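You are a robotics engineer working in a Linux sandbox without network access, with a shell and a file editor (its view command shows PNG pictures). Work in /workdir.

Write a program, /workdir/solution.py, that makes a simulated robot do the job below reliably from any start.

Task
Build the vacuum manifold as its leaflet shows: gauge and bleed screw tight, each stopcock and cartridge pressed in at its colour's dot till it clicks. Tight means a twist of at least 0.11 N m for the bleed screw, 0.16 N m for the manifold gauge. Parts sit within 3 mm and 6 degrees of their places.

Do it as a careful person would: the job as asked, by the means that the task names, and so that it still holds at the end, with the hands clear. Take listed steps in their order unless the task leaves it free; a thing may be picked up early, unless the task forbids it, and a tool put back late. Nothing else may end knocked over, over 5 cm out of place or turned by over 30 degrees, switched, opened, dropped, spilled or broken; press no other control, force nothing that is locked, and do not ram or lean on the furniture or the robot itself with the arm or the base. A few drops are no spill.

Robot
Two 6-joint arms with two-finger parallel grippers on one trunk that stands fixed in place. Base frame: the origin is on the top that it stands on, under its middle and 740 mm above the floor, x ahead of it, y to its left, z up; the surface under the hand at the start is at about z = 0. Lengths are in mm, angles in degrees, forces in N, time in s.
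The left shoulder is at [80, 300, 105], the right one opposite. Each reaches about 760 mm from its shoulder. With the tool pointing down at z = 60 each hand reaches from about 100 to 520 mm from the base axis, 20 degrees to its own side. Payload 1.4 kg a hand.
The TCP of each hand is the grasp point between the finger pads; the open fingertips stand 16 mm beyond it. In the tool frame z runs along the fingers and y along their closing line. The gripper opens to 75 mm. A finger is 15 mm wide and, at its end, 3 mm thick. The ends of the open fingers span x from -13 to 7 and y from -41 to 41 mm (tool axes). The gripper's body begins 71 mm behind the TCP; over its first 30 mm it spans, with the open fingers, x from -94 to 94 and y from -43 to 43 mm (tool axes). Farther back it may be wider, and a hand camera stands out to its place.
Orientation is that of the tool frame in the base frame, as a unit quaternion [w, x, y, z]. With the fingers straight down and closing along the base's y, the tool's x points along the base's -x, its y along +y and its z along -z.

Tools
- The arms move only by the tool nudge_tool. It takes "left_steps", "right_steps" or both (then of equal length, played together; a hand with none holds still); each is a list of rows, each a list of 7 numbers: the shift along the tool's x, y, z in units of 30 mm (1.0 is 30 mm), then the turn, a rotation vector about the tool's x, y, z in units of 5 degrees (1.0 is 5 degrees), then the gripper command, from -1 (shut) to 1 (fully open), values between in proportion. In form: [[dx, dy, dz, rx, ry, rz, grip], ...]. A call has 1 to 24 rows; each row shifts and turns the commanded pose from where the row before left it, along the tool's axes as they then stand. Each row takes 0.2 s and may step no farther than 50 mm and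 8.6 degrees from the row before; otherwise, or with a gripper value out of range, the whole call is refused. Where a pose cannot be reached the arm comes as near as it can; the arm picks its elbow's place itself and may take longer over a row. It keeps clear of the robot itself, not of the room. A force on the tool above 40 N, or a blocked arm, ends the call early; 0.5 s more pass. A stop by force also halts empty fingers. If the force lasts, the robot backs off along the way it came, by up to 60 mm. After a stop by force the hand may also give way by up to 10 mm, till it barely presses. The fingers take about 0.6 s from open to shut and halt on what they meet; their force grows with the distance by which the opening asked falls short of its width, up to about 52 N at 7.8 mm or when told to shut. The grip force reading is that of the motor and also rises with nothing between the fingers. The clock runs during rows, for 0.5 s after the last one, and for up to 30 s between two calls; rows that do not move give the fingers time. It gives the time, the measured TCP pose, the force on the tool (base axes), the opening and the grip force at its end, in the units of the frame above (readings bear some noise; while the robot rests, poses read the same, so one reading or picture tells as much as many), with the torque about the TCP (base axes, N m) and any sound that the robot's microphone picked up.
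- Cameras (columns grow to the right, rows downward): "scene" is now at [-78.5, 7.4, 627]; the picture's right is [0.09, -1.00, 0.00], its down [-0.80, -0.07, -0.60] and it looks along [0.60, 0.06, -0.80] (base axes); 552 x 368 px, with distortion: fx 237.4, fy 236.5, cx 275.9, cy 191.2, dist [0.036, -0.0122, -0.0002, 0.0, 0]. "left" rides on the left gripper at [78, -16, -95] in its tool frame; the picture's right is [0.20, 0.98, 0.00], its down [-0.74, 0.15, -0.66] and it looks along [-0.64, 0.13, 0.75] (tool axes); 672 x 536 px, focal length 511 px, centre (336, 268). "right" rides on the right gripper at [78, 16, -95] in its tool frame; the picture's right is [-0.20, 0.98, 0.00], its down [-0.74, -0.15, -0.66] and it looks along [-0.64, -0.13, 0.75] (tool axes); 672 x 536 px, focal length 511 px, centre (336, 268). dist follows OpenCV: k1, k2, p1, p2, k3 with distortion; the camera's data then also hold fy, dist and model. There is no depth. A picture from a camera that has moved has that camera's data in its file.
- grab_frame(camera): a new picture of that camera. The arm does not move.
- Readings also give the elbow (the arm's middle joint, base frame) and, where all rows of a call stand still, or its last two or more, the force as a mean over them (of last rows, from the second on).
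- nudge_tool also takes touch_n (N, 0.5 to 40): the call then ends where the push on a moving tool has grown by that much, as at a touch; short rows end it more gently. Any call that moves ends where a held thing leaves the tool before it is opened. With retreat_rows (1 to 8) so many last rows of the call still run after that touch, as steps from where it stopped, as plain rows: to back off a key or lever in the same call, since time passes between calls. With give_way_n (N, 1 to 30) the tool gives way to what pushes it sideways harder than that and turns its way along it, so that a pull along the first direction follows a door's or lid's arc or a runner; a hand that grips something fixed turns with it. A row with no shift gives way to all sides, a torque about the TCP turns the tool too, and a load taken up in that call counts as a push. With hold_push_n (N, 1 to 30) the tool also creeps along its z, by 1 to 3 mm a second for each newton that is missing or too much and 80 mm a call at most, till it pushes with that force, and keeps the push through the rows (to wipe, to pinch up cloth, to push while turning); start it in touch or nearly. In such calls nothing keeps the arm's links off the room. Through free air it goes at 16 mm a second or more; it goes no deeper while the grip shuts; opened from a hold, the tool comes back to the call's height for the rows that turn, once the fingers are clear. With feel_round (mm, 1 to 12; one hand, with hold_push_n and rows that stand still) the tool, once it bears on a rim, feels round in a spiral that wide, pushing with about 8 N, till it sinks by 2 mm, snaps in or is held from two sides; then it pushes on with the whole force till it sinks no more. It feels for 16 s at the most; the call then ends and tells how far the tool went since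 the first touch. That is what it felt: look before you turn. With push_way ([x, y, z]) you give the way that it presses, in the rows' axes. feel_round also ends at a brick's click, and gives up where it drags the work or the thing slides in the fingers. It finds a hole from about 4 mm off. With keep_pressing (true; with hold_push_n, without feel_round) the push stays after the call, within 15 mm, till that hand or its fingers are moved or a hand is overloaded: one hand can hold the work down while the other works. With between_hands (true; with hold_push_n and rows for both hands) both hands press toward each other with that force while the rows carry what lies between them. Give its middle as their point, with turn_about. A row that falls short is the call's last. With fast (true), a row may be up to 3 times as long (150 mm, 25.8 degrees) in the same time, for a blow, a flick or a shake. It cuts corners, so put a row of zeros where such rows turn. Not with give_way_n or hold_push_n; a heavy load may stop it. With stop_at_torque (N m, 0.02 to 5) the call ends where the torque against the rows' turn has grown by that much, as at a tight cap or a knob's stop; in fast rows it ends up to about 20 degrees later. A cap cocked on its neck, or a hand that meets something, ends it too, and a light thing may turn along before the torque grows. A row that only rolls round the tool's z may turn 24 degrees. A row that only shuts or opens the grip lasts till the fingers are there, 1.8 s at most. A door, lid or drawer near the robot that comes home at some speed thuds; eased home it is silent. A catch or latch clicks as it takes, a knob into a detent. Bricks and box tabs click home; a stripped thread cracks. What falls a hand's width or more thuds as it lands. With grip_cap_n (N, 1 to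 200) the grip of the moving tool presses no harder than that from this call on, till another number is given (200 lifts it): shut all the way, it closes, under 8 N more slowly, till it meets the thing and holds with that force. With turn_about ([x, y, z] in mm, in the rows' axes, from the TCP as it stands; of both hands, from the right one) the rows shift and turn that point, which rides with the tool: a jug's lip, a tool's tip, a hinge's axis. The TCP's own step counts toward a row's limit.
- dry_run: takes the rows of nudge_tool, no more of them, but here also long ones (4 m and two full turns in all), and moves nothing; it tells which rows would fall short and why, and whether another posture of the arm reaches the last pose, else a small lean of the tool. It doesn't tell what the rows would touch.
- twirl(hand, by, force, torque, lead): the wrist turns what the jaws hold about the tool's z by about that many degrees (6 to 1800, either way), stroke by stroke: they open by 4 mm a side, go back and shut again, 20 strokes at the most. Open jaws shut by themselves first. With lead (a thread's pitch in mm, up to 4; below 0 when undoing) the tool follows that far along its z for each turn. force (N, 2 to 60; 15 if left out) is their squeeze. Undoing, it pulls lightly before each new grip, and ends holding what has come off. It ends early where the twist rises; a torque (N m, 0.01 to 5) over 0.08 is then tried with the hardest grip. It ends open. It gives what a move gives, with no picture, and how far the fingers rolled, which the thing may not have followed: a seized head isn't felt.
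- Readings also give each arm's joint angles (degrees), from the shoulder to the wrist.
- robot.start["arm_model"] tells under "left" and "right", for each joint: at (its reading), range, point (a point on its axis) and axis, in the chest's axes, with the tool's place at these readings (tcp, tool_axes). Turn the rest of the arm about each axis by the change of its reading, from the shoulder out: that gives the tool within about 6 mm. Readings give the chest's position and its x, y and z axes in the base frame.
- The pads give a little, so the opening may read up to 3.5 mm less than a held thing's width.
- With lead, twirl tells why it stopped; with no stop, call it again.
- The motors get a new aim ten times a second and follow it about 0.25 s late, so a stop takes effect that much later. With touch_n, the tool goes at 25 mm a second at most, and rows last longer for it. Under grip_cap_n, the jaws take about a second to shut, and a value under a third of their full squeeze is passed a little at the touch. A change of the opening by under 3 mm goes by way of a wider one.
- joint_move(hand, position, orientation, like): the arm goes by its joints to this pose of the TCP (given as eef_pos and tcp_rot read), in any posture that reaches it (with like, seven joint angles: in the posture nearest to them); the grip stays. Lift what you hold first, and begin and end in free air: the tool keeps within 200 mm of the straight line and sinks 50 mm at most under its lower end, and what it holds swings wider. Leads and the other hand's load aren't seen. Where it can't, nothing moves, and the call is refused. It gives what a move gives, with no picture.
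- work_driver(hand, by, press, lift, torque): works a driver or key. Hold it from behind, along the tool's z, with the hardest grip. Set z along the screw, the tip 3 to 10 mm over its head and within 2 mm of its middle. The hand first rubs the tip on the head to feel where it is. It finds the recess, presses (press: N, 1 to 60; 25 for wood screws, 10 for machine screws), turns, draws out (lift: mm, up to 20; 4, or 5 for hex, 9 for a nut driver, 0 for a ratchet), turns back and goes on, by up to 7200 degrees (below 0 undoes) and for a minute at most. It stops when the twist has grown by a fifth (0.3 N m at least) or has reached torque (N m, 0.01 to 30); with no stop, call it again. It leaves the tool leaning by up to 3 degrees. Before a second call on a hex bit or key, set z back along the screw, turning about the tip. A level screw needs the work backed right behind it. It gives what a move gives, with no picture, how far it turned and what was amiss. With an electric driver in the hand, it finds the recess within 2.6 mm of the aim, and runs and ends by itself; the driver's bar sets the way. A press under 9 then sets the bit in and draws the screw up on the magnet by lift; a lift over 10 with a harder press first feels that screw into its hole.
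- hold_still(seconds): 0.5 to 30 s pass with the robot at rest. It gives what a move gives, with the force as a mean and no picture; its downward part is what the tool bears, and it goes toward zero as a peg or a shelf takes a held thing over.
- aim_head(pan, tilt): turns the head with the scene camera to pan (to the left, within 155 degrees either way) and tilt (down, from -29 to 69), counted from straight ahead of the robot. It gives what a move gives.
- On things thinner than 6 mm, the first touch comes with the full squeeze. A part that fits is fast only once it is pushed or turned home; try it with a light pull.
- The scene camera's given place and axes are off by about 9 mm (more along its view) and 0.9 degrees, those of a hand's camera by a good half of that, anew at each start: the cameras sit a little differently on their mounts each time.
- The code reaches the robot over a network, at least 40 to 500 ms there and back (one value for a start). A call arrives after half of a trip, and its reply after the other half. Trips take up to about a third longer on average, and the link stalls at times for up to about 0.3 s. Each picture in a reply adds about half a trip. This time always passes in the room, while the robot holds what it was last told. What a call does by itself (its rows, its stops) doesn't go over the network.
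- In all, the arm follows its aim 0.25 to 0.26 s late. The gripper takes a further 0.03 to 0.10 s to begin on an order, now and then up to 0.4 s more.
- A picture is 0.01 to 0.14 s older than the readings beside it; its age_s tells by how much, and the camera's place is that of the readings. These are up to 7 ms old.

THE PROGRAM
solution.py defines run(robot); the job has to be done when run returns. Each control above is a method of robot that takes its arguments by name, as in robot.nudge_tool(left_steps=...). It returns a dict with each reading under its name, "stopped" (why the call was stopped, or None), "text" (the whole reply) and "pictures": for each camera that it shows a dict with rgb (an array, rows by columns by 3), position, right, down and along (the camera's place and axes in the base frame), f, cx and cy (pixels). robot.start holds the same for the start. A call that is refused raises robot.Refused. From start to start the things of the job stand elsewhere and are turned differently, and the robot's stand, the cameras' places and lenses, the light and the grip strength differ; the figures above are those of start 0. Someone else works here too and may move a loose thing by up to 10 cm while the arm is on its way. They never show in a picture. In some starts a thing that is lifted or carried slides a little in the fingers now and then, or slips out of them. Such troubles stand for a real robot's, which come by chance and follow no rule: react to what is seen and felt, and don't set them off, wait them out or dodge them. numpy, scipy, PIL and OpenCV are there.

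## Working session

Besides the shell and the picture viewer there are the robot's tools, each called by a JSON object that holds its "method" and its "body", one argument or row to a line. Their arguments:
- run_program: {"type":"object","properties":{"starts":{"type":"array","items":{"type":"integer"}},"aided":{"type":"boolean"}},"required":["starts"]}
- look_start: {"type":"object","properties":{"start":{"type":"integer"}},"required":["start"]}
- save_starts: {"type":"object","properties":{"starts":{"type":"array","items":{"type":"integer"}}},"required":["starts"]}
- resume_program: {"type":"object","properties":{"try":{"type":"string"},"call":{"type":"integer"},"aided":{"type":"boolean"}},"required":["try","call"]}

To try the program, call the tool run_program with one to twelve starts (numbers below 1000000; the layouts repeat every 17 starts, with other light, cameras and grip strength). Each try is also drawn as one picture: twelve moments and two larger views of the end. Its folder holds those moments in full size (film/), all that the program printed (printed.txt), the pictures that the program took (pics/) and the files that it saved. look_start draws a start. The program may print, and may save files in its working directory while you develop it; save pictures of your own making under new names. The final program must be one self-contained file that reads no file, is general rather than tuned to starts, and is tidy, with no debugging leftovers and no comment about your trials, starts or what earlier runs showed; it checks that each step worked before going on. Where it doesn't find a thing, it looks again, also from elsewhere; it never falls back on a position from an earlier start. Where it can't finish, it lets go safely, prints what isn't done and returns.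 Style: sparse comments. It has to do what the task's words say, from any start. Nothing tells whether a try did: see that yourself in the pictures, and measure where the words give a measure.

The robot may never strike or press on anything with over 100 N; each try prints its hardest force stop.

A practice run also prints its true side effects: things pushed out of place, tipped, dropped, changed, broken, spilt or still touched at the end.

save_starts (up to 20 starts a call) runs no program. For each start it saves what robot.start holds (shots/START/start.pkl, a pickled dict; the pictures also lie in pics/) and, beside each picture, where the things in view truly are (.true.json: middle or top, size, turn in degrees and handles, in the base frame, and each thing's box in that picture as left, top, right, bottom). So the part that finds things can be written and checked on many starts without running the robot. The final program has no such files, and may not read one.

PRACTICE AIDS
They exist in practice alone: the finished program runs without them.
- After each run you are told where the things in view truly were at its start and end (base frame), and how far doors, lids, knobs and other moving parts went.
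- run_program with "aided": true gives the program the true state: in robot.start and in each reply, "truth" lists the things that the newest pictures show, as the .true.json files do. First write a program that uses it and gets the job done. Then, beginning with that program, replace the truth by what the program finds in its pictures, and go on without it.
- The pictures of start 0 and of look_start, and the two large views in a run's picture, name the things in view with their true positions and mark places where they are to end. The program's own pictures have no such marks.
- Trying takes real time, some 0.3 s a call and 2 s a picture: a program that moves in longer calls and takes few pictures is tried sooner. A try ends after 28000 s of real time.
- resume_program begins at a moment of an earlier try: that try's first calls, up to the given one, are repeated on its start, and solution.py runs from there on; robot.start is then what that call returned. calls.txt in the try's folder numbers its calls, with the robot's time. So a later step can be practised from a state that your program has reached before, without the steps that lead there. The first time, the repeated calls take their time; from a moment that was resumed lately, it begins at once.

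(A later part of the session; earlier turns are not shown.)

```bash
cd /workdir; cat src/e_vision.py src/f_world.py
```

```text
# ---------------------------------------------------------------- pictures

def shade(rgb):
    return np.log(np.asarray(rgb, np.float32) + 14)


def contrast(d):
    """Shades with brightness counting less than hue."""
    return d - .55 * d.mean(-1, keepdims=True)


def lookup(image, uv):
    shape = uv.shape[:-1]
    uv = uv.reshape(shape[0], -1, 2).astype(np.float32)
    return cv2.remap(image, uv, None, cv2.INTER_LINEAR, borderMode=cv2.BORDER_REPLICATE).reshape(shape + (-1,))


def stated_pose(data):
    axes = np.array([data['right'], data['down'], data['along']]).T
    return Pose(data['position'], Rotation.from_matrix(axes).as_matrix())


class Picture:
    def __init__(self, data, camera, grain=1.):
        self.grain = grain
        self.rgb = np.ascontiguousarray(data['rgb']).astype(np.float32)
        self.camera, self.pose = camera, camera.pose
        self.f = np.array([data['f'], data.get('fy', data['f'])])
        self.c = np.array([data['cx'], data['cy']]) - .5
        self.dist = np.array(data.get('dist', np.zeros(5)), float)
        self.size = np.array(self.rgb.shape[1::-1])
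        self.blurs = {}

    def blurred(self, sigma):
        if sigma not in self.blurs:
            self.blurs[sigma] = contrast(shade(cv2.GaussianBlur(self.rgb, (0, 0), sigma)))
        return self.blurs[sigma]

    def thin_lines(self):
        """A copy that shows nothing but thin dark lines, painted as cords."""
        level = shade(cv2.GaussianBlur(self.rgb, (0, 0), .5)).mean(2)
        dark = np.tanh(cv2.morphologyEx(level, cv2.MORPH_BLACKHAT, np.ones((5, 5), np.uint8)) / .12)
        pic = copy.copy(self)
        pic.rgb, pic.blurs = (PANE + dark[..., None] * np.subtract(CORD, PANE)).astype(np.float32), {}
        return pic

    def project(self, pts):
        c = (np.asarray(pts, float) - self.pose.p) @ self.pose.R
        xy = c[..., :2] / np.maximum(c[..., 2:], 1.)
        r2 = np.minimum((xy ** 2).sum(-1, keepdims=True), 3.)
        return xy * (1 + self.dist[0] * r2 + self.dist[1] * r2 * r2) * self.f + self.c

    def rays(self, uv):
        xy = seen = (np.asarray(uv, float) - self.c) / self.f
        for _ in range(4):
            r2 = (xy ** 2).sum(-1, keepdims=True)
            xy = seen / (1 + self.dist[0] * r2 + self.dist[1] * r2 * r2)
        return unit(np.concatenate([xy, np.ones_like(xy[..., :1])], -1) @ self.pose.R.T)

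    def inside(self, uv, margin=3):
        return ((uv > margin) & (uv < self.size - 1 - margin)).all(-1)

    def flow(self, pts, centre):
        """Pixel motion of the points for a small motion about the centre: n by 2 by 6."""
        uv = self.project(pts)
        shift = np.stack([self.project(pts + .01 * e) - uv for e in np.eye(3)], -1) / .01
        turn = np.stack([np.cross(e, pts - centre) for e in np.eye(3)], -1) * DEG
        return np.concatenate([shift, shift @ turn], -1)


def wall_in(pic):
    """The y at which the blue of the table ends on the right."""
    xs, ys = np.meshgrid(np.arange(0, 500, 8.), np.arange(-370, -560, -2.))
    level = lookup(pic.blurred(.6), pic.project(np.stack([xs, ys, 0 * xs], -1)))
    blue = level[..., 2] - level[..., 0]
    return ys[3 + np.clip(blue[:-6] - blue[6:], 0, .3).mean(1).argmax(), 0]


def facing_edges(shape, pose, eye):
    """The edge points of one shape that show from the eye if nothing hides them, in the outer frame."""
    e = shape.edges
    eye = pose.inv() @ eye
    p, a, b, kind = e['p'].copy(), e['a'], e['b'].copy(), e['kind']
    limb, rim = kind == Shape.LIMB, kind == Shape.RIM
    tangent = unit(np.cross(a, b))
    to_eye = eye - p[limb]
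    to_eye -= a[limb] * (to_eye * a[limb]).sum(1, keepdims=True)
    c = np.minimum(e['radius'][limb] / np.linalg.norm(to_eye, axis=1), .99)[:, None]
    b[limb] = unit(to_eye) * c + np.cross(a[limb], unit(to_eye)) * np.sqrt(1 - c * c)
    p[limb] += b[limb] * e['radius'][limb, None]
    tangent[limb] = a[limb]
    view = unit(eye - p)
    front_a, front_b = (a * view).sum(1), (b * view).sum(1)
    crease = rim & (front_a > 0) & (front_b > 0)
    weight = e['weight'] * np.where(crease, e['crease'] * (np.minimum(front_a, front_b) > .15), 1)
    keep = np.where(rim, np.maximum(front_a, front_b) > 0, (kind != Shape.MARK) | (front_a > .15)) & (weight > 0)
    inner, outer = e['inner'].copy(), e['outer'].copy()
    inner[(rim & (front_a < .05) | limb) & (outer[:, 0] < 0)] *= .8
    outer[crease] = inner[crease] * .7
    outward = np.where((rim & ~crease)[:, None], a + b, b)
    found = dict(pts=pose @ p, tangent=tangent @ pose.R.T, outward=outward @ pose.R.T, inner=inner, outer=outer,
                 weight=weight, owner=e['owner'], thick=e['thick'], shiny=(e['inner'][:, None] == SHINY).all(2).any(1))
    return {k: v[keep] for k, v in found.items()}


class Edges:
    """The edge points that a picture should show of some (shape, pose) pairs among the others."""

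    def __init__(self, pic, members, others, limit=None):
        eye = pic.pose.p
        parts = [facing_edges(shape, pose, eye) for shape, pose in members]
        self.member = np.concatenate([np.full(len(part['pts']), i) for i, part in enumerate(parts)])
        for key in parts[0]:
            setattr(self, key, np.concatenate([part[key] for part in parts]))
        self.uv = pic.project(self.pts)
        normal = unit(pic.project(self.pts + .1 * self.tangent) - self.uv)[:, ::-1] * [1, -1]
        self.normal = normal * np.sign(((pic.project(self.pts + .1 * self.outward) - self.uv) * normal).sum(1))[:, None]
        self.reach = np.linalg.norm(self.pts - eye, axis=1)
        self.keep(pic.inside(self.uv, 5) & ((self.pts - eye) @ pic.pose.R[:, 2] > 30))
        rays = pic.rays(np.vstack([self.uv + s * self.normal for s in (0, 3, -3)]))
        hidden, nearest = np.zeros(self.n, bool), np.full(self.n, np.inf)
        ground = eye - rays[self.n:2 * self.n] * eye[2] / np.minimum(rays[self.n:2 * self.n, 2:], -1e-3)
        behind = np.where((ground[:, :1] < 620) & (ground[:, 1:2] > -500), TABLE, WALL).astype(float)
        for m, (shape, pose) in enumerate(members + others):
            origin, local = pose.inv() @ eye, rays @ pose.R
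            own = self.member == m
            for i, solid in enumerate(shape.solids):
                if solid.colour is not None:
                    t = np.where(own & (self.owner == i), np.inf, solid.hit(origin, local).reshape(3, -1))
                    hidden |= np.where(own, t[0] < self.reach - 1.5, (t[0] < self.reach - 2) | (t.min(0) < self.reach - 6))
                    behind[t[1] < nearest] = solid.colour
                    nearest = np.minimum(nearest, t[1])
        step = contrast(shade(self.inner) - shade(np.where(self.outer[:, :1] < 0, behind, self.outer)))
        self.hue_only = np.clip(2.5 * np.linalg.norm(step - step.mean(1, keepdims=True), axis=1) - 1, 0, .8)
        self.step = step - self.hue_only[:, None] * step.mean(1, keepdims=True)
        self.half = self.thick / 2 * pic.f[0] / self.reach
        shadowed = (behind == BLACK).all(1) & (nearest < self.reach + 20) & (self.outer[:, 0] < 0)
        self.keep(~hidden & ~shadowed & (self.shiny | (np.linalg.norm(step, axis=1) > .13)))
        if limit and self.n > limit:
            self.keep(np.linspace(0, self.n - 1, limit).astype(int))

    def keep(self, which):
        for key, value in list(vars(self).items()):
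            if isinstance(value, np.ndarray):
                setattr(self, key, value[which])
        self.n = len(self.pts)

    def match(self, inside, outside):
        """How well the shades across each edge agree with what is expected there, from 0 to 1."""
        size = np.linalg.norm(self.step, axis=1)[:, None].astype(np.float32) + 1e-6
        seen = inside - outside
        square, total = np.einsum('ngk,ngk->ng', seen, seen), seen[..., 0] + seen[..., 1] + seen[..., 2]
        keep = 1 - self.hue_only[:, None].astype(np.float32)
        step = (self.step - self.hue_only[:, None] * self.step.mean(1, keepdims=True)).astype(np.float32)
        along = np.maximum(np.einsum('ngk,nk->ng', seen, step) / size, 0)
        cos = along / (np.sqrt(np.maximum(square - (1 - keep * keep) * total * total / 3, 0)) + .02)
        quality = cos * cos * cos * np.tanh(along / (.3 * size + .03))
        quality[self.shiny] = .6 * np.tanh(square[self.shiny] / .1 ** 2) + .3 * quality[self.shiny]
        return quality

    def score(self, pic, shifts, scale):
        """Mean agreement for each of many guesses; shifts is points by guesses by 2."""
        image = pic.blurred(scale * .6)
        uv = self.uv[:, None] + shifts
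        inward = (self.normal * np.minimum(scale, self.half)[:, None])[:, None]
        score = self.match(lookup(image, uv - inward), lookup(image, uv + self.normal[:, None] * scale))
        return self.weight @ np.where(pic.inside(uv), score, .15) / self.weight.sum()

    def profiles(self, pic, span):
        """Offset along its normal and quality of each candidate edge near each point."""
        s = np.arange(-2 * span - 4, 2 * span + 5) / 2
        uv = self.uv[:, None] + s[None, :, None] * self.normal[:, None]
        side = self.normal[:, None, ::-1] * [1, -1]
        rgb = sum(lookup(pic.rgb, uv + k * side) for k in (-1, 0, 1)) / 3
        level = contrast(shade(rgb))
        quality = self.match(level[:, 1:-7], level[:, 7:-1])
        strength = np.linalg.norm(rgb[:, 1:-5] - rgb[:, 5:-1], axis=-1)
        left, mid, right = strength[:, :-2], strength[:, 1:-1], strength[:, 2:]
        peak = (mid >= left) & (mid > right)
        offset = s[4:-4] + .25 * (left - right) / np.where(peak, left - 2 * mid + right, -1)
        return np.where(peak, offset, 0), np.where(peak, quality, 0)


def search(pic, edges, centre, cov, rng):
    """The small motion that brings the edges onto the picture, sought over the whole spread cov."""
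    root = np.linalg.cholesky(cov)
    basis = pic.flow(edges.pts, centre) @ root
    _, sizes, axes = np.linalg.svd(basis.reshape(-1, 6) / np.sqrt(edges.n), full_matrices=False)
    basis = (basis @ axes.T).astype(np.float32)
    guesses, spread = np.zeros((1, 6)), np.full(6, 1.3)
    for i, scale in enumerate([s for s in (8, 4.5, 2.5) if sizes[0] > .8 * s] + [1.5]):
        for count in (3000, 700) if i == 0 and scale > 4 else (500, 300):
            tries = guesses[rng.integers(len(guesses), size=count)] + rng.normal(size=(count, 6)) * spread
            tries[:len(guesses)] = guesses
            shifts = (basis @ tries.T.astype(np.float32)).transpose(0, 2, 1)
            guesses = tries[np.argsort(.002 * (tries ** 2).sum(1) - edges.score(pic, shifts, scale))[:12]]
            spread = np.minimum(.6 * scale / np.maximum(sizes, 1e-6), .6)
    return root @ axes.T @ guesses[0]


def hunt(pic, members, others, middle, half, yaws, step):
    """Likely places on the table, best first, for (shape, pose) pairs; each yaw stands for 30 degrees."""
    size = max(np.linalg.norm((pose @ shape.skin)[:, :2], axis=1).max() for shape, pose in members)
    cells = np.ceil(np.divide(half, 70)).astype(int)
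    spans = [(np.arange(n) - (n - 1) / 2) * 2 * h / n for h, n in zip(half, cells)]
    extent = [*np.divide(half, cells), 15.]
    counts = [int(2 * extent[0] / step) + 1, int(2 * extent[1] / step) + 1, int(30 * DEG * size / step / 1.3) + 1]
    grid = np.array(list(itertools.product(*((np.arange(n) - (n - 1) / 2) * 2 * e / n for e, n in zip(extent, counts)))))
    turn, shift = np.exp(1j * DEG * grid[:, 2]), grid[:, 0] + 1j * grid[:, 1]
    found = []
    for dx, dy, yaw in itertools.product(*spans, yaws):
        x, y = middle[0] + dx, middle[1] + dy
        edges = Edges(pic, [(shape, flat(x, y, 0, yaw) @ pose) for shape, pose in members], others, 64)
        if edges.n < 20:
            continue
        plan = np.outer(edges.pts[:, 0] - x + 1j * (edges.pts[:, 1] - y), turn) + shift
        pts = np.stack([plan.real + x, plan.imag + y, np.broadcast_to(edges.pts[:, 2:], plan.shape)], -1)
        scale = min((1.5, 2.5, 4.5, 8), key=lambda s: abs(s - .8 * step * pic.f[0] / edges.reach.mean()))
        scores = edges.score(pic, pic.project(pts) - edges.uv[:, None], scale)
        gx, gy, gyaw = grid[scores.argmax()]
        found.append((scores.max(), flat(x + gx, y + gy, 0, yaw + gyaw)))
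    return [pose for _, pose in sorted(found, key=lambda pair: -pair[0])]


def best_fit(pic, members, others, cov, rng):
    """Fits (shape, pose) pairs as one rigid thing to a picture, near where they are expected."""
    cov = cov + 1e-6 * np.eye(6)
    origin, edges = members[0][1], Edges(pic, members, others, 160)
    starts = [np.zeros(6)]
    if edges.n >= 12:
        starts.append(search(pic, edges, origin.p, cov, rng))
        if np.abs(pic.flow(edges.pts, origin.p) @ starts[1]).max() < 1.5:
            del starts[0]
    return max((Fit(pic, members, others, cov, start) for start in starts), key=lambda fit: fit.share - .004 * fit.surprise)


class Fit:
    """Draws the edges of the members onto those in the picture, beginning with a given motion."""

    def __init__(self, pic, members, others, cov, motion):
        self.origin, self.motion = members[0][1], motion
        self.share, self.count, self.surprise = 0., 0, 0.
        prior = np.linalg.inv(cov)
        for span, sigmas in ((7, (2.5, 2, 1.5, 1.2)), (4, (1.5, 1.1, .8, .7, .7))):
            change = self.pose @ self.origin.inv()
            self.edges = Edges(pic, [(shape, change @ pose) for shape, pose in members], others)
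            if self.edges.n < 12:
                self.share = 0.
                return
            self.refine(pic, prior, span, sigmas)
        self.surprise = float(self.motion @ prior @ self.motion)

    @property
    def pose(self):
        return self.origin.moved(self.motion)

    def refine(self, pic, prior, span, sigmas):
        edges = self.edges
        offset, quality = edges.profiles(pic, span)
        J = np.einsum('nk,nkj->nj', edges.normal, pic.flow(edges.pts, self.pose.p))
        step, rows = np.zeros(6), np.arange(edges.n)
        for sigma in sigmas:
            chance = quality * np.exp(-((offset - (J @ step)[:, None]) / sigma) ** 2 / 3)
            best = chance.argmax(1)
            self.offsets, sure = offset[rows, best], chance[rows, best]
            w = edges.weight * sure / (sure + .08)
            self.weights = w = w / np.sqrt(1 + w.sum() / 40) / .6 ** 2
            self.info, pull = J.T @ (w[:, None] * J), J.T @ (w * self.offsets)
            step = np.linalg.solve(self.info + prior, pull - prior @ self.motion)
        self.pull = pull + self.info @ self.motion
        self.motion = self.pose.moved(step).minus(self.origin)
        self.seen = sure > .2
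        self.share, self.count = float(edges.weight @ self.seen / edges.weight.sum()), int(self.seen.sum())
        ways = unit(J[:, :2]) * np.sqrt(edges.weight)[:, None]
        found, due = (v.T @ v + 1.5 * np.eye(2) for v in (ways[self.seen], ways))
        self.share = min(self.share, 1.4 * np.linalg.eigvals(np.linalg.solve(due, found)).real.min())


# ---------------------------------------------------------------- what is known of the room

class Trouble(Exception):
    pass


class Blocked(Trouble):
    pass


class Dropped(Trouble):
    pass


class Body:
    """A thing with an uncertain pose in the frame of its parent."""

    def __init__(self, world, kind, parent=None, local=None, spread=np.zeros(6)):
        self.world, self.kind, self.parent, self.local = world, kind, parent, local or Pose()
        self.name = kind
        world.join(self, np.diag(np.square(spread)))

    @property
    def shape(self):
        return SHAPES[self.kind]

    @property
    def pose(self):
        return self.parent.pose @ self.local if self.parent else self.local

    def sensitivity(self):
        """How the pose in the room depends on the errors of all estimates."""
        if not self.parent:
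            return np.eye(len(self.world.cov))[self.slot]
        R = self.parent.pose.R
        H = shift_twist(R @ self.local.p) @ self.parent.sensitivity()
        H[:, self.slot] = turn_twist(R)
        return H

    def correct(self, d):
        self.local = self.local.moved(d)

    def put(self, parent, local, spread):
        """Forgets the old pose; the spread is given in the parent's axes."""
        self.parent, self.local = parent, local
        cov = self.world.cov
        cov[self.slot] = cov[:, self.slot] = 0
        self.loosen(spread)

    def loosen(self, spread, height=0.):
        """Allows for a further motion about the point at this height on the thing's axis."""
        A = shift_twist(-height * self.local.R[:, 2])
        self.world.cov[self.slot, self.slot] += A @ np.diag(np.square(spread)) @ A.T

    def spin(self, angle):
        """Allows for a turn about the thing's own axis."""
        axis = np.r_[0, 0, 0, self.local.R[:, 2] * angle]
        self.world.cov[self.slot, self.slot] += np.outer(axis, axis)

    def pass_to(self, parent):
        """Stays where it is, but goes with another parent from now on."""
        world, at = self.world, parent.pose if parent else Pose()
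        F = np.eye(len(world.cov))
        F[self.slot] = turn_twist(at.R.T) @ world.relative(self, parent)
        world.cov = F @ world.cov @ F.T
        self.parent, self.local = parent, at.inv() @ self.pose

    def pinch(self, height, round_):
        """Takes in that the thing lies square between the pads of its parent, held at this height."""
        axis, across = self.local.R[:, 2], self.local.R[:, 1]
        H, miss = np.zeros((6, 6)), np.zeros(6)
        H[0], miss[0] = shift_twist(height * axis)[1] / .2, -(self.local @ (Z * height))[1] / .2
        for row, v in enumerate([axis] if round_ else [axis, np.cross(across, axis)], 1):
            H[row, 3:], miss[row] = np.cross(v, Y) / .4, -v[1] / DEG / .4
        self.world.update(np.eye(len(self.world.cov))[self.slot], H.T @ H, H.T @ miss)

    def slide(self, distance):
        """Allows for a slide between the pads or on the table."""
        if self.parent:
            self.loosen([distance, .05, distance, .05, distance, .05], (self.local.inv() @ PAD)[2])
        else:
            self.loosen([distance, distance, 0, 0, 0, distance / 2])

    @property
    def root(self):
        """The thing that this one moves with: it stands on the table or is held."""
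        return self.parent.root if isinstance(self.parent, Body) else self

    def family(self):
        return [self] + [b for child in self.world.things if child.parent is self for b in child.family()]


class World:
    """One Kalman filter over the things, the cameras and the errors of the arms."""

    def __init__(self):
        self.cov = np.zeros((0, 0))
        self.members, self.things, self.arms = [], [], []
        self.rng = np.random.default_rng(0)
        self.put_wall(-400)

    def put_wall(self, y):
        self.wall, self.room = y, [(shape, Pose()) for shape in room_shapes(y)]

    def join(self, member, cov):
        member.slot = slice(len(self.cov), len(self.cov) + len(cov))
        self.cov = block_diag(self.cov, cov) if len(self.cov) else cov
        self.members.append(member)

    def add(self, kind, parent, local, spread):
        self.things.append(Body(self, kind, parent, local, spread))
        return self.things[-1]

    def relative(self, body, other):
        H = body.sensitivity()
        return H - shift_twist(body.pose.p - other.pose.p) @ other.sensitivity() if other else H

    def doubt(self, body, other):
        H = self.relative(body, other)
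        return H @ self.cov @ H.T

    def update(self, H, info, pull):
        cross = self.cov @ H.T
        gain = cross @ np.linalg.inv(np.eye(6) + info @ H @ cross)
        self.cov = self.cov - gain @ info @ cross.T
        self.cov = (self.cov + self.cov.T) / 2
        change = gain @ pull
        for member in self.members:
            member.correct(change[member.slot])

    def scene(self, without=()):
        pairs = [(b.shape, b.pose) for b in self.things + self.arms if b not in without]
        return pairs + [pair for arm in self.arms if arm not in without for pair in arm.limbs()]

    def in_sight(self, point, eyes, without):
        """Which of the eyes have a free view of the point."""
        rays, free = unit(eyes - point), np.ones(len(eyes), bool)
        for shape, pose in self.scene(without):
            for solid in shape.solids:
                if solid.colour is not None:
                    free &= solid.hit(pose.inv() @ point, rays @ pose.R) == np.inf
        return free

    def fit(self, pic, group):
        """Fits the things of the group, as one with the first, to the picture."""
        pic.pose = pic.camera.pose
        floor = np.array([.2, .2, .2, .045, .045, .045]) * pic.grain
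        cov = self.doubt(group[0], pic.camera) + np.diag(floor ** 2)
        return best_fit(pic, [(b.shape, b.pose) for b in group], self.scene(group), cov, self.rng)

    def accept(self, pic, body, fit):
        floor = np.diag([.15, .15, .15, .05, .05, .05]) ** 2 * pic.grain ** 2
        soften = np.linalg.inv(np.eye(6) + fit.info @ floor)
        self.update(self.relative(body, pic.camera), soften @ fit.info, soften @ fit.pull)

    def see(self, pic, group, slides=(0,)):
        """Corrects the estimates if the picture shows the group where it is expected, or slid a little."""
        body, cov = group[0], self.cov.copy()
        for slide in slides:
            if slide:
                body.root.slide(slide)
            fit = self.fit(pic, group)
            need = body.shape.need + (.004 * slide if slide else -.12 * (body.parent in self.arms))
            fit.good = fit.share > need and fit.count >= 14 + 2 * slide and fit.surprise < 32
            if fit.good:
                self.accept(pic, body, fit)
                return True
        self.cov = cov
        return False

    def seek(self, pic, body, middle, half, need=0.):
        """Looks for a thing anywhere in a box on the table; true if it was found."""
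        group = body.family()
        members, others = [(b.shape, body.pose.inv() @ b.pose) for b in group], self.scene(group)
        pic.pose = pic.camera.pose
        step, yaws = 9., body.pose.yaw + np.arange(-75, 76, 30)
        if body.kind == 'chamber':
            pic, step = pic.thin_lines(), 4.5
        places = hunt(pic, members, others, middle, half, yaws, step)
        free = (at for at in places if self.clearance(raised(at, 8) @ body.shape.skin, group + self.arms, False).min() > -6)
        cov = np.diag([6, 6, 4, .6, .6, 4.]) ** 2
        fits = [best_fit(pic, [(shape, at @ pose) for shape, pose in members], others, cov, self.rng)
                for at in itertools.islice(free, 8)]
        best = max(fits, key=lambda fit: fit.share * min(fit.count, 60), default=None)
        if best is None or best.share < max(need, body.shape.need) or best.count < 40:
            return False
        body.put(None, best.origin, [60, 60, .05, .05, .05, 20])
        self.accept(pic, body, best)
        return True

    def render(self, eye, rays):
        """The distance and the colour of what each ray should meet."""
        reach = eye[2] / np.maximum(-rays[:, 2], .05)
        colours = np.tile(np.array(TABLE, float), (len(rays), 1))
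        for shape, pose in self.scene():
            for solid in shape.solids:
                if solid.colour is not None:
                    t = solid.hit(pose.inv() @ eye, rays @ pose.R)
                    colours[t < reach], reach = solid.colour, np.minimum(t, reach)
        return reach, colours

    def strays(self, pic, colours):
        """What lies behind the patches of these colours that no known thing accounts for, largest first."""
        pic.pose = pic.camera.pose
        uv = np.stack(np.meshgrid(*(np.arange(2., n, 4) for n in pic.size)), -1)
        rays = pic.rays(uv.reshape(-1, 2))
        reach, due = self.render(pic.pose.p, rays)
        due, seen = due.reshape(*uv.shape[:2], 3), lookup(pic.blurred(1.2), uv)
        table = (due == TABLE).all(2)
        seen = seen - np.median(seen[table].mean(1) - contrast(shade(TABLE)).mean())

        def unlike(colour):
            d = seen - contrast(shade(colour))
            return np.linalg.norm(d - .4 * d.mean(2, keepdims=True), axis=2)
        known = np.min([np.where(cv2.dilate((due == c).all(2).astype(np.uint8), np.ones((5, 5))), unlike(c), 9)
                        for c in np.unique(due.reshape(-1, 3), axis=0)], axis=0)
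        own = np.min([unlike(c) for c in colours], axis=0)
        behind = (pic.pose.p + rays * reach[:, None]).reshape(*uv.shape[:2], 3)
        odd = (own < known - .08) & (own < .55) & (reach.reshape(own.shape) > 150) & (behind[..., 0] < 620)
        count, labels = cv2.connectedComponents(cv2.morphologyEx(odd.astype(np.uint8), cv2.MORPH_OPEN, np.ones((2, 2))))
        sizes = np.bincount(labels.ravel(), (known - own).ravel() * (reach / 250) ** 2)[1:]
        found = []
        for label in 1 + np.argsort(-sizes)[:(sizes > 4).sum()]:
            ray = unit(rays[labels.ravel() == label].mean(0))
            found.append(pic.pose.p + ray * (np.median(behind[labels == label, 2]) - pic.pose.p[2]) / ray[2])
        return found

    def clearance(self, pts, without=(), room=True):
        """Distance of each point from the nearest thing, as far as 50 mm."""
        gap = np.minimum(pts[:, 2], 50)
        low, high = pts.min(0) - 50, pts.max(0) + 50
        for shape, pose in [(b.shape, b.pose) for b in self.things + self.arms if b not in without] + room * self.room:
            skin = pose @ shape.skin
            if (skin.min(0) < high).all() and (skin.max(0) > low).all():
                near = np.flatnonzero(pts[:, 2] < skin[:, 2].max() + 50)
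                for k in range(2):
                    near = near[(pts[near, k] > skin[:, k].min() - 50) & (pts[near, k] < skin[:, k].max() + 50)]
                gap[near] = np.minimum(gap[near], shape.gap(pose.inv() @ pts[near]))
        return gap
```

```bash
cd /workdir; cat src/g_hand.py
```

```text
# ---------------------------------------------------------------- an arm

LAG = np.array([.25, .65, .52, .42, .38, .32])
STIFFNESS = np.array([80., 80, 80, 10, 10, 10]) * DEG
OPEN = 75.


class Arm:
    """Moves one arm and tells where its tool truly is.

    The errors are, six each: joint offsets, backlash, sag under weight, the stand, the tool, and a
    rest that fades as the arm moves.
    """
    REST = np.array([.45, .45, .45, .1, .1, .1])
    parent = None

    def __init__(self, robot, world, side):
        self.robot, self.world, self.side = robot, world, side
        self.sign = s = 1 if side == 'left' else -1
        self.chain = Chain(robot.start, side)
        self.errors = np.array([[0, .35, .1, 0, 0, 0], [-.165, -.05, -.01, -.04, -.08, -.05], [0, .04, .03, .45, .55, 0],
                                [2, 0, -3, -.1, -1.05, 0], [.7, .43 * s - .12, -.9, -.16 * s, 0, 0], [0] * 6])
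        root = np.diag(np.r_[.5, .5, .5, 2.8, 1.6, 2, [.05] * 6, .01, .02, .02, .15, .15, .05,
                             2, 2, 2, .2, .35, .01, .6, .6, .6, .3, .3, .3, self.REST])
        root[18, 3] = 4.1 * root[3, 3]
        world.join(self, root @ root.T)
        world.arms.append(self)
        self.camera = Body(world, 'camera', self, MOUNTS[side], [4.5, 4, 5, .5, .5, .5])
        self.q = np.array(robot.start[side + '_joint angles'])[JOINTS]
        self.sense = np.zeros(6)
        self.note(robot.start)
        self.aim, self.way = self.q.copy(), np.zeros(6)
        self.opening, self.held, self.weight = OPEN, None, 0.

    @property
    def shape(self):
        return gripper_shape(self.side, round(self.width))

    @property
    def pose(self):
        return self.model(self.q)

    def limbs(self):
        joints, _, tool = self.chain.skeleton(self.q + self.errors[0])
        for a, b in ((joints[1], joints[2]), (joints[2], joints[3]), (joints[3], tool @ (-170 * Z))):
            across = unit(np.cross(b - a, [.01, 1, .01]))
            yield limb_shape(round(norm(b - a), -1)), Pose(a, np.array([across, np.cross(unit(b - a), across), unit(b - a)]).T)

    def stand(self):
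        hub = Pose(self.chain.points[0])
        return hub.moved(self.errors[3]) @ hub.inv()

    def offset(self, q):
        return self.errors[0] + self.errors[1] * self.sense + self.errors[2] * self.chain.weight_torques(q)

    def model(self, q):
        return (self.stand() @ self.chain.forward(q + self.offset(q)) @ Pose().moved(self.errors[4])).moved(self.errors[5])

    def sensitivity(self):
        pose, J = self.chain.jacobian(self.q + self.errors[0])
        H = np.zeros((6, len(self.world.cov)))
        H[:, self.slot] = np.hstack([J, J * self.sense, J * self.chain.weight_torques(self.q),
                                     shift_twist(pose.p - self.chain.points[0]), turn_twist(pose.R), np.eye(6)])
        return H

    def correct(self, d):
        self.errors = self.errors + d.reshape(6, 6)

    def note(self, reply):
        w, *xyz = reply[self.side + '_tcp_rot']
        read = Pose(reply[self.side + '_eef_pos'], Rotation.from_quat([*xyz, w]).as_matrix())
        q = np.array(reply[self.side + '_joint angles'])[JOINTS]
        pose, J = self.chain.jacobian(q)
        trust = np.array([.2, .2, .2, .1, .1, .1])
        self.moved_to(q + np.linalg.solve(np.eye(6) + J.T @ (trust[:, None] * J), J.T @ (trust * read.minus(pose))))
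        self.width = reply[self.side + '_gripper_width']
        self.reply = reply

    def moved_to(self, q):
        step = q - self.q
        self.sense = np.clip(self.sense + step / .3, -1, 1)
        self.q = q
        keep = np.exp(-norm(step) / 12)
        rest, cov = slice(self.slot.stop - 6, self.slot.stop), self.world.cov
        self.errors[5] *= keep
        cov[rest] *= keep
        cov[:, rest] *= keep
        cov[rest, rest] += np.diag((1 - keep * keep) * self.REST ** 2)

    def picture(self):
        data = self.robot.grab_frame(camera=self.side)['pictures'][self.side]
        return Picture(data, self.camera)

    def bearing(self, point):
        way = point - self.chain.points[0]
        return np.arctan2(way[1], way[0]) / DEG

    def solve(self, goal, seed=None, margin=1.5):
        """Joint angles that bring the true tool to the goal, or None."""
        if seed is None:
            seed = np.array([self.bearing(goal.p) * self.chain.axes[0, 2], 25, 75, 70, 90, 0])
        q, left = self.chain.inverse(self.stand().inv() @ goal, seed, margin - 2, self.offset(seed))
        if left < 15:
            q, left = self.chain.inverse(goal, np.clip(q, *self.chain.range.T), margin, self.offset(q), self.model)
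        return q if left < .3 else None

    def slack(self, q):
        return np.abs(self.chain.range - q[:, None]).min()

    def reach(self, goal, seed):
        q = self.solve(goal, seed, 1.)
        if q is None:
            raise Trouble(f'the {self.side} arm cannot reach {goal.p.round()}')
        return q

    def strain(self, q, force, point=None):
        """How far the joints must be aimed beyond q to press with a force (N) at a point."""
        pose, J = self.chain.jacobian(q + self.errors[0])
        lever = np.zeros(3) if point is None else point - self.model(q).p
        return (J[:3].T @ force / DEG + J[3:].T @ np.cross(lever, force)) / 1000 / STIFFNESS

    def carrying(self, q):
        return self.strain(q, Z * self.weight) if self.weight else np.zeros(6)

    def send(self, rows, **options):
        """Plays rows of shift (mm), turn (degrees) and opening; false if a stop that was asked for ended them."""
        rows = [[float(v) for v in (*shift / 30, *turn / 5, 2 * opening / OPEN - 1)] for shift, turn, opening in rows]
        self.heard = ''
        for i in range(0, len(rows), 24):
            self.note(self.robot.nudge_tool(**{self.side + '_steps': rows[i:i + 24]}, **options))
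            self.heard += ' '.join(line for line in self.reply['text'].splitlines() if line.startswith('heard'))
            stopped, short = self.reply['stopped'], 'out of reach' in self.reply['text']
            if stopped or short:
                self.aim, self.way = self.q.copy(), np.zeros(6)
            if self.held and (self.width < self.opening + 1 or 'left the tool' in str(stopped)):
                raise Dropped(f'the {self.held.name} slipped out of the {self.side} hand')
            if short:
                raise Blocked(f'the {self.side} arm fell short')
            if stopped and options:
                return False
            if stopped:
                raise Trouble(f'the {self.side} arm was stopped: {stopped}')
        return True

    def command(self, aims, **options):
        """Sends the motors through these joint aims."""
        rows, pose = [], self.chain.forward(self.aim)
        for q in np.clip(aims, *(self.chain.range + [.2, -.2]).T):
            step = pose.inv() @ self.chain.forward(q)
            count = int(max(norm(step.p) / 45, norm(rotvec(step.R)) / 8.4)) + 1
            for part in [self.chain.forward(self.aim + (q - self.aim) * (i + 1) / count) for i in range(count)]:
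                step, pose = pose.inv() @ part, part
                rows.append((step.p, rotvec(step.R), self.opening))
            self.aim = q
        return self.send(rows, **options)

    def follow(self, path, **options):
        """Goes through the joint angles of the path, aiming ahead by what friction and backlash hold back."""
        lag = self.way * np.clip(self.way * (self.aim - self.q - self.carrying(self.q)), .3 * LAG, 2.2 * LAG)
        aims, last = [], self.q
        for q in path:
            turned = (q - last) * self.way < -.08 + 9 * (self.way == 0)
            self.way = np.where(turned, np.sign(q - last), self.way)
            lag = np.where(turned, self.way * LAG, lag)
            last = np.where((q - last) * self.way > 0, q, last)
            aims.append(q + lag - self.errors[1] * (self.way - self.sense) + self.carrying(q))
        return self.command(aims + aims[-1:], **options)

    def press(self, goal, forces, point):
        """Presses with these forces, one after the other, while the tool stays at about the goal."""
        q = self.reach(goal, self.q)
        self.command([q + self.carrying(q) + self.strain(q, np.array(force), point) for force in forces])
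        self.way = np.zeros(6)

    def twist(self, torque):
        """Bears on what the fingers hold with this torque (N m) for a moment; gives the angle that it yielded."""
        was, strain = self.pose, self.chain.jacobian(self.q)[1][3:].T @ torque / STIFFNESS
        self.command([self.q + strain * share for share in (.4, .7, 1, 1)])
        self.way = np.zeros(6)
        return self.pose.minus(was)[3:] @ unit(torque)

    def paced(self, corners, speed):
        """Joint angles for each row along the corners, eased at both ends; speed is in mm a row."""
        corners = np.array(corners)
        poses = [self.chain.forward(q) for q in corners]
        legs = [max(norm(a.minus(b) * [1, 1, 1, 0, 0, 0]), 4.5 * norm(a.minus(b)[3:]), 5 * np.abs(qa - qb).max(), 1e-6)
                for a, b, qa, qb in zip(poses, poses[1:], corners, corners[1:])]
        count = int(sum(legs) / speed) + (3 if sum(legs) > speed else 1)
        weights = np.minimum(np.minimum(np.arange(count) + 1, count - np.arange(count)), 3)
        along = np.cumsum(weights) / weights.sum() * sum(legs)
        return list(np.array([np.interp(along, np.r_[0, np.cumsum(legs)], column) for column in corners.T]).T)

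    def angles(self, poses):
        return list(itertools.accumulate(poses, lambda q, pose: self.reach(pose, q), initial=self.q))[1:]

    def trace(self, poses, speed):
        self.follow(self.paced([self.q] + self.angles(poses), speed))

    def line(self, goal, speed=12.):
        start = self.pose
        way = goal.minus(start)
        count = int(max(norm(way[:3]) / 15, norm(way[3:]) / 5)) + 1
        self.trace([start.moved(way * (i + 1) / count) for i in range(count)], speed)

    def settle(self, goal, within, tries=3):
        """Works the pads to their place against the friction."""
        for _ in range(tries):
            if norm((goal @ PAD - self.pose @ PAD) * [1, 1, .7]) > within:
                self.trace([goal], 2)

    def grip(self, opening):
        self.opening = float(np.clip(opening, 0, OPEN))
        self.command([self.aim] * 3)

    def rise(self, height):
        """Goes straight up by this much, or as far as it can."""
        for goal in (raised(self.pose, height * share) for share in (1, .7, .4)):
            if self.solve(goal, self.q, 1.) is not None:
                return self.line(goal, 10)

    def gaps(self, path, without=(), width=None):
        """Clearance of the hand and its load at each of these joint angles."""
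        skin = gripper_shape(self.side, round(width or self.width)).skin
        load = self.held.family() if self.held else []
        if load:
            skin = np.vstack([skin, self.held.local @ self.held.shape.skin])
        path = np.array(path)
        gaps = self.world.clearance((self.model(path) @ skin).reshape(-1, 3), [self, *load, *without])
        return np.min([gaps.reshape(len(path), -1).min(1), self.own_gaps(path, skin), self.arm_gaps(path)], axis=0)

    def bulk(self, path):
        """Points along the forearm and wrist and on the hand at each of these joint angles, and their radii."""
        joints, _, tool = self.chain.skeleton(path)
        ends = [*joints[2:], tool @ (-120 * Z[None])]
        spine = np.stack([a + (b.reshape(-1, 3) - a) * share for a, b, count in zip(ends, ends[1:], (8, 3, 2, 2))
                          for share in (np.arange(count) + 1) / count], 1)
        hand = tool @ self.shape.skin[self.shape.skin[:, 2] < -60][::2]
        return np.concatenate([spine, hand], 1), np.repeat([35., 0], [spine.shape[1], hand.shape[1]])

    def arm_gaps(self, path):
        """Clearance from the other arm, beyond what the robot keeps by itself."""
        other, = set(self.world.arms) - {self}
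        (mine, a), (theirs, b) = self.bulk(path), other.bulk(other.q[None])
        room = a[:, None] + b + 30 * (a[:, None] + b > 0)
        return (cdist(mine.reshape(-1, 3), theirs[0]).reshape(len(path), *room.shape) - room).min((1, 2))

    def own_gaps(self, path, skin):
        """Clearance of points of the tool from the arm's own foot and upper arm, and of the arm from the wall."""
        (foot, shoulder, elbow, *wrist), _, tool = self.chain.skeleton(np.array(path))
        gaps = [joint[:, 1] - 48 - self.world.wall for joint in (elbow, *wrist[:2])]
        for a, b in ((foot * [1, 1, 0], shoulder), (shoulder, elbow)):
            pts, way = tool @ skin[::2] - a[:, None], (b - a)[:, None]
            pts -= np.clip((pts * way).sum(2) / (way * way).sum(2), 0, 1)[..., None] * way
            gaps.append(np.sqrt((pts * pts).sum(2).min(1)) - 58)
        return np.min(gaps, axis=0)

    def route(self, goal, margin):
        """Corners of a clear way to the goal in joint space."""
        ends = np.array([self.q, goal])
        end_gaps = np.minimum(self.gaps(ends), margin) - 2.5
        end_points = self.model(ends).p
        rng, limits = self.world.rng, (self.chain.range + [2, -2]).T
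        lift = np.array([0, -.6, .5, .1, 0, 0])
        ways = [[]] + [[q + lift * a for q, a in zip(ends, pair)] for pair in itertools.product((0, 5, 10, 16, 24), repeat=2)]
        ways.sort(key=lambda way: sum(norm(v - q) for v, q in zip(way, ends)))
        for size in np.linspace(4, 22, 120):
            ways.append([q + lift * size * rng.uniform(0, 1.5) + rng.normal(size=6) * size * .4 for q in ends])
        best = -np.inf, None
        for i, way in enumerate(ways):
            corners = [self.q, *(np.clip(q, *limits) for q in way), goal]
            path = np.array(self.paced(corners, 14))
            away = np.linalg.norm(self.model(path).p[:, None] - end_points, axis=2)
            need = np.minimum((end_gaps + .2 * np.maximum(away - 15, 0)).min(1), margin)
            if (self.gaps(path[2::5]) - need[2::5]).min() > best[0] if len(path) > 5 else True:
                best = max(best, ((self.gaps(path) - need).min(), corners), key=lambda pair: pair[0])
            if best[0] >= -.03 * i:
                break
        note('route', i, best[0]) if i > 26 else 0
        if best[0] < -.6 * margin:
            raise Blocked(f'no clear way for the {self.side} arm')
        return best[1]

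    def travel(self, goal, margin=22., speed=30.):
        """Goes round everything to a pose or to joint angles."""
        q = self.reach(goal, None) if isinstance(goal, Pose) else goal
        self.follow(self.paced(self.route(q, margin), speed))
        self.restate()

    def restate(self):
        """Gives the motors their aim outright, so that the errors of relative rows do not add up."""
        pose = self.chain.forward(self.aim)
        x, y, z, w = Rotation.from_matrix(pose.R).as_quat().tolist()
        try:
            self.note(self.robot.joint_move(hand=self.side, position=pose.p.tolist(), orientation=[w, x, y, z],
                                            like=np.insert(self.aim, 2, 0).tolist()))
        except self.robot.Refused:
            pass


class Head:
    """The scene camera."""

    def __init__(self, robot, world):
        self.robot, self.mount = robot, Body(world, 'head')
        self.camera = Body(world, 'camera', self.mount, Pose(), [5, 5, 8, .6, .6, .6])

    def picture(self):
        data = self.robot.grab_frame(camera='scene')['pictures']['scene']
        self.mount.local = stated_pose(data)
        return Picture(data, self.camera, 9.)
```

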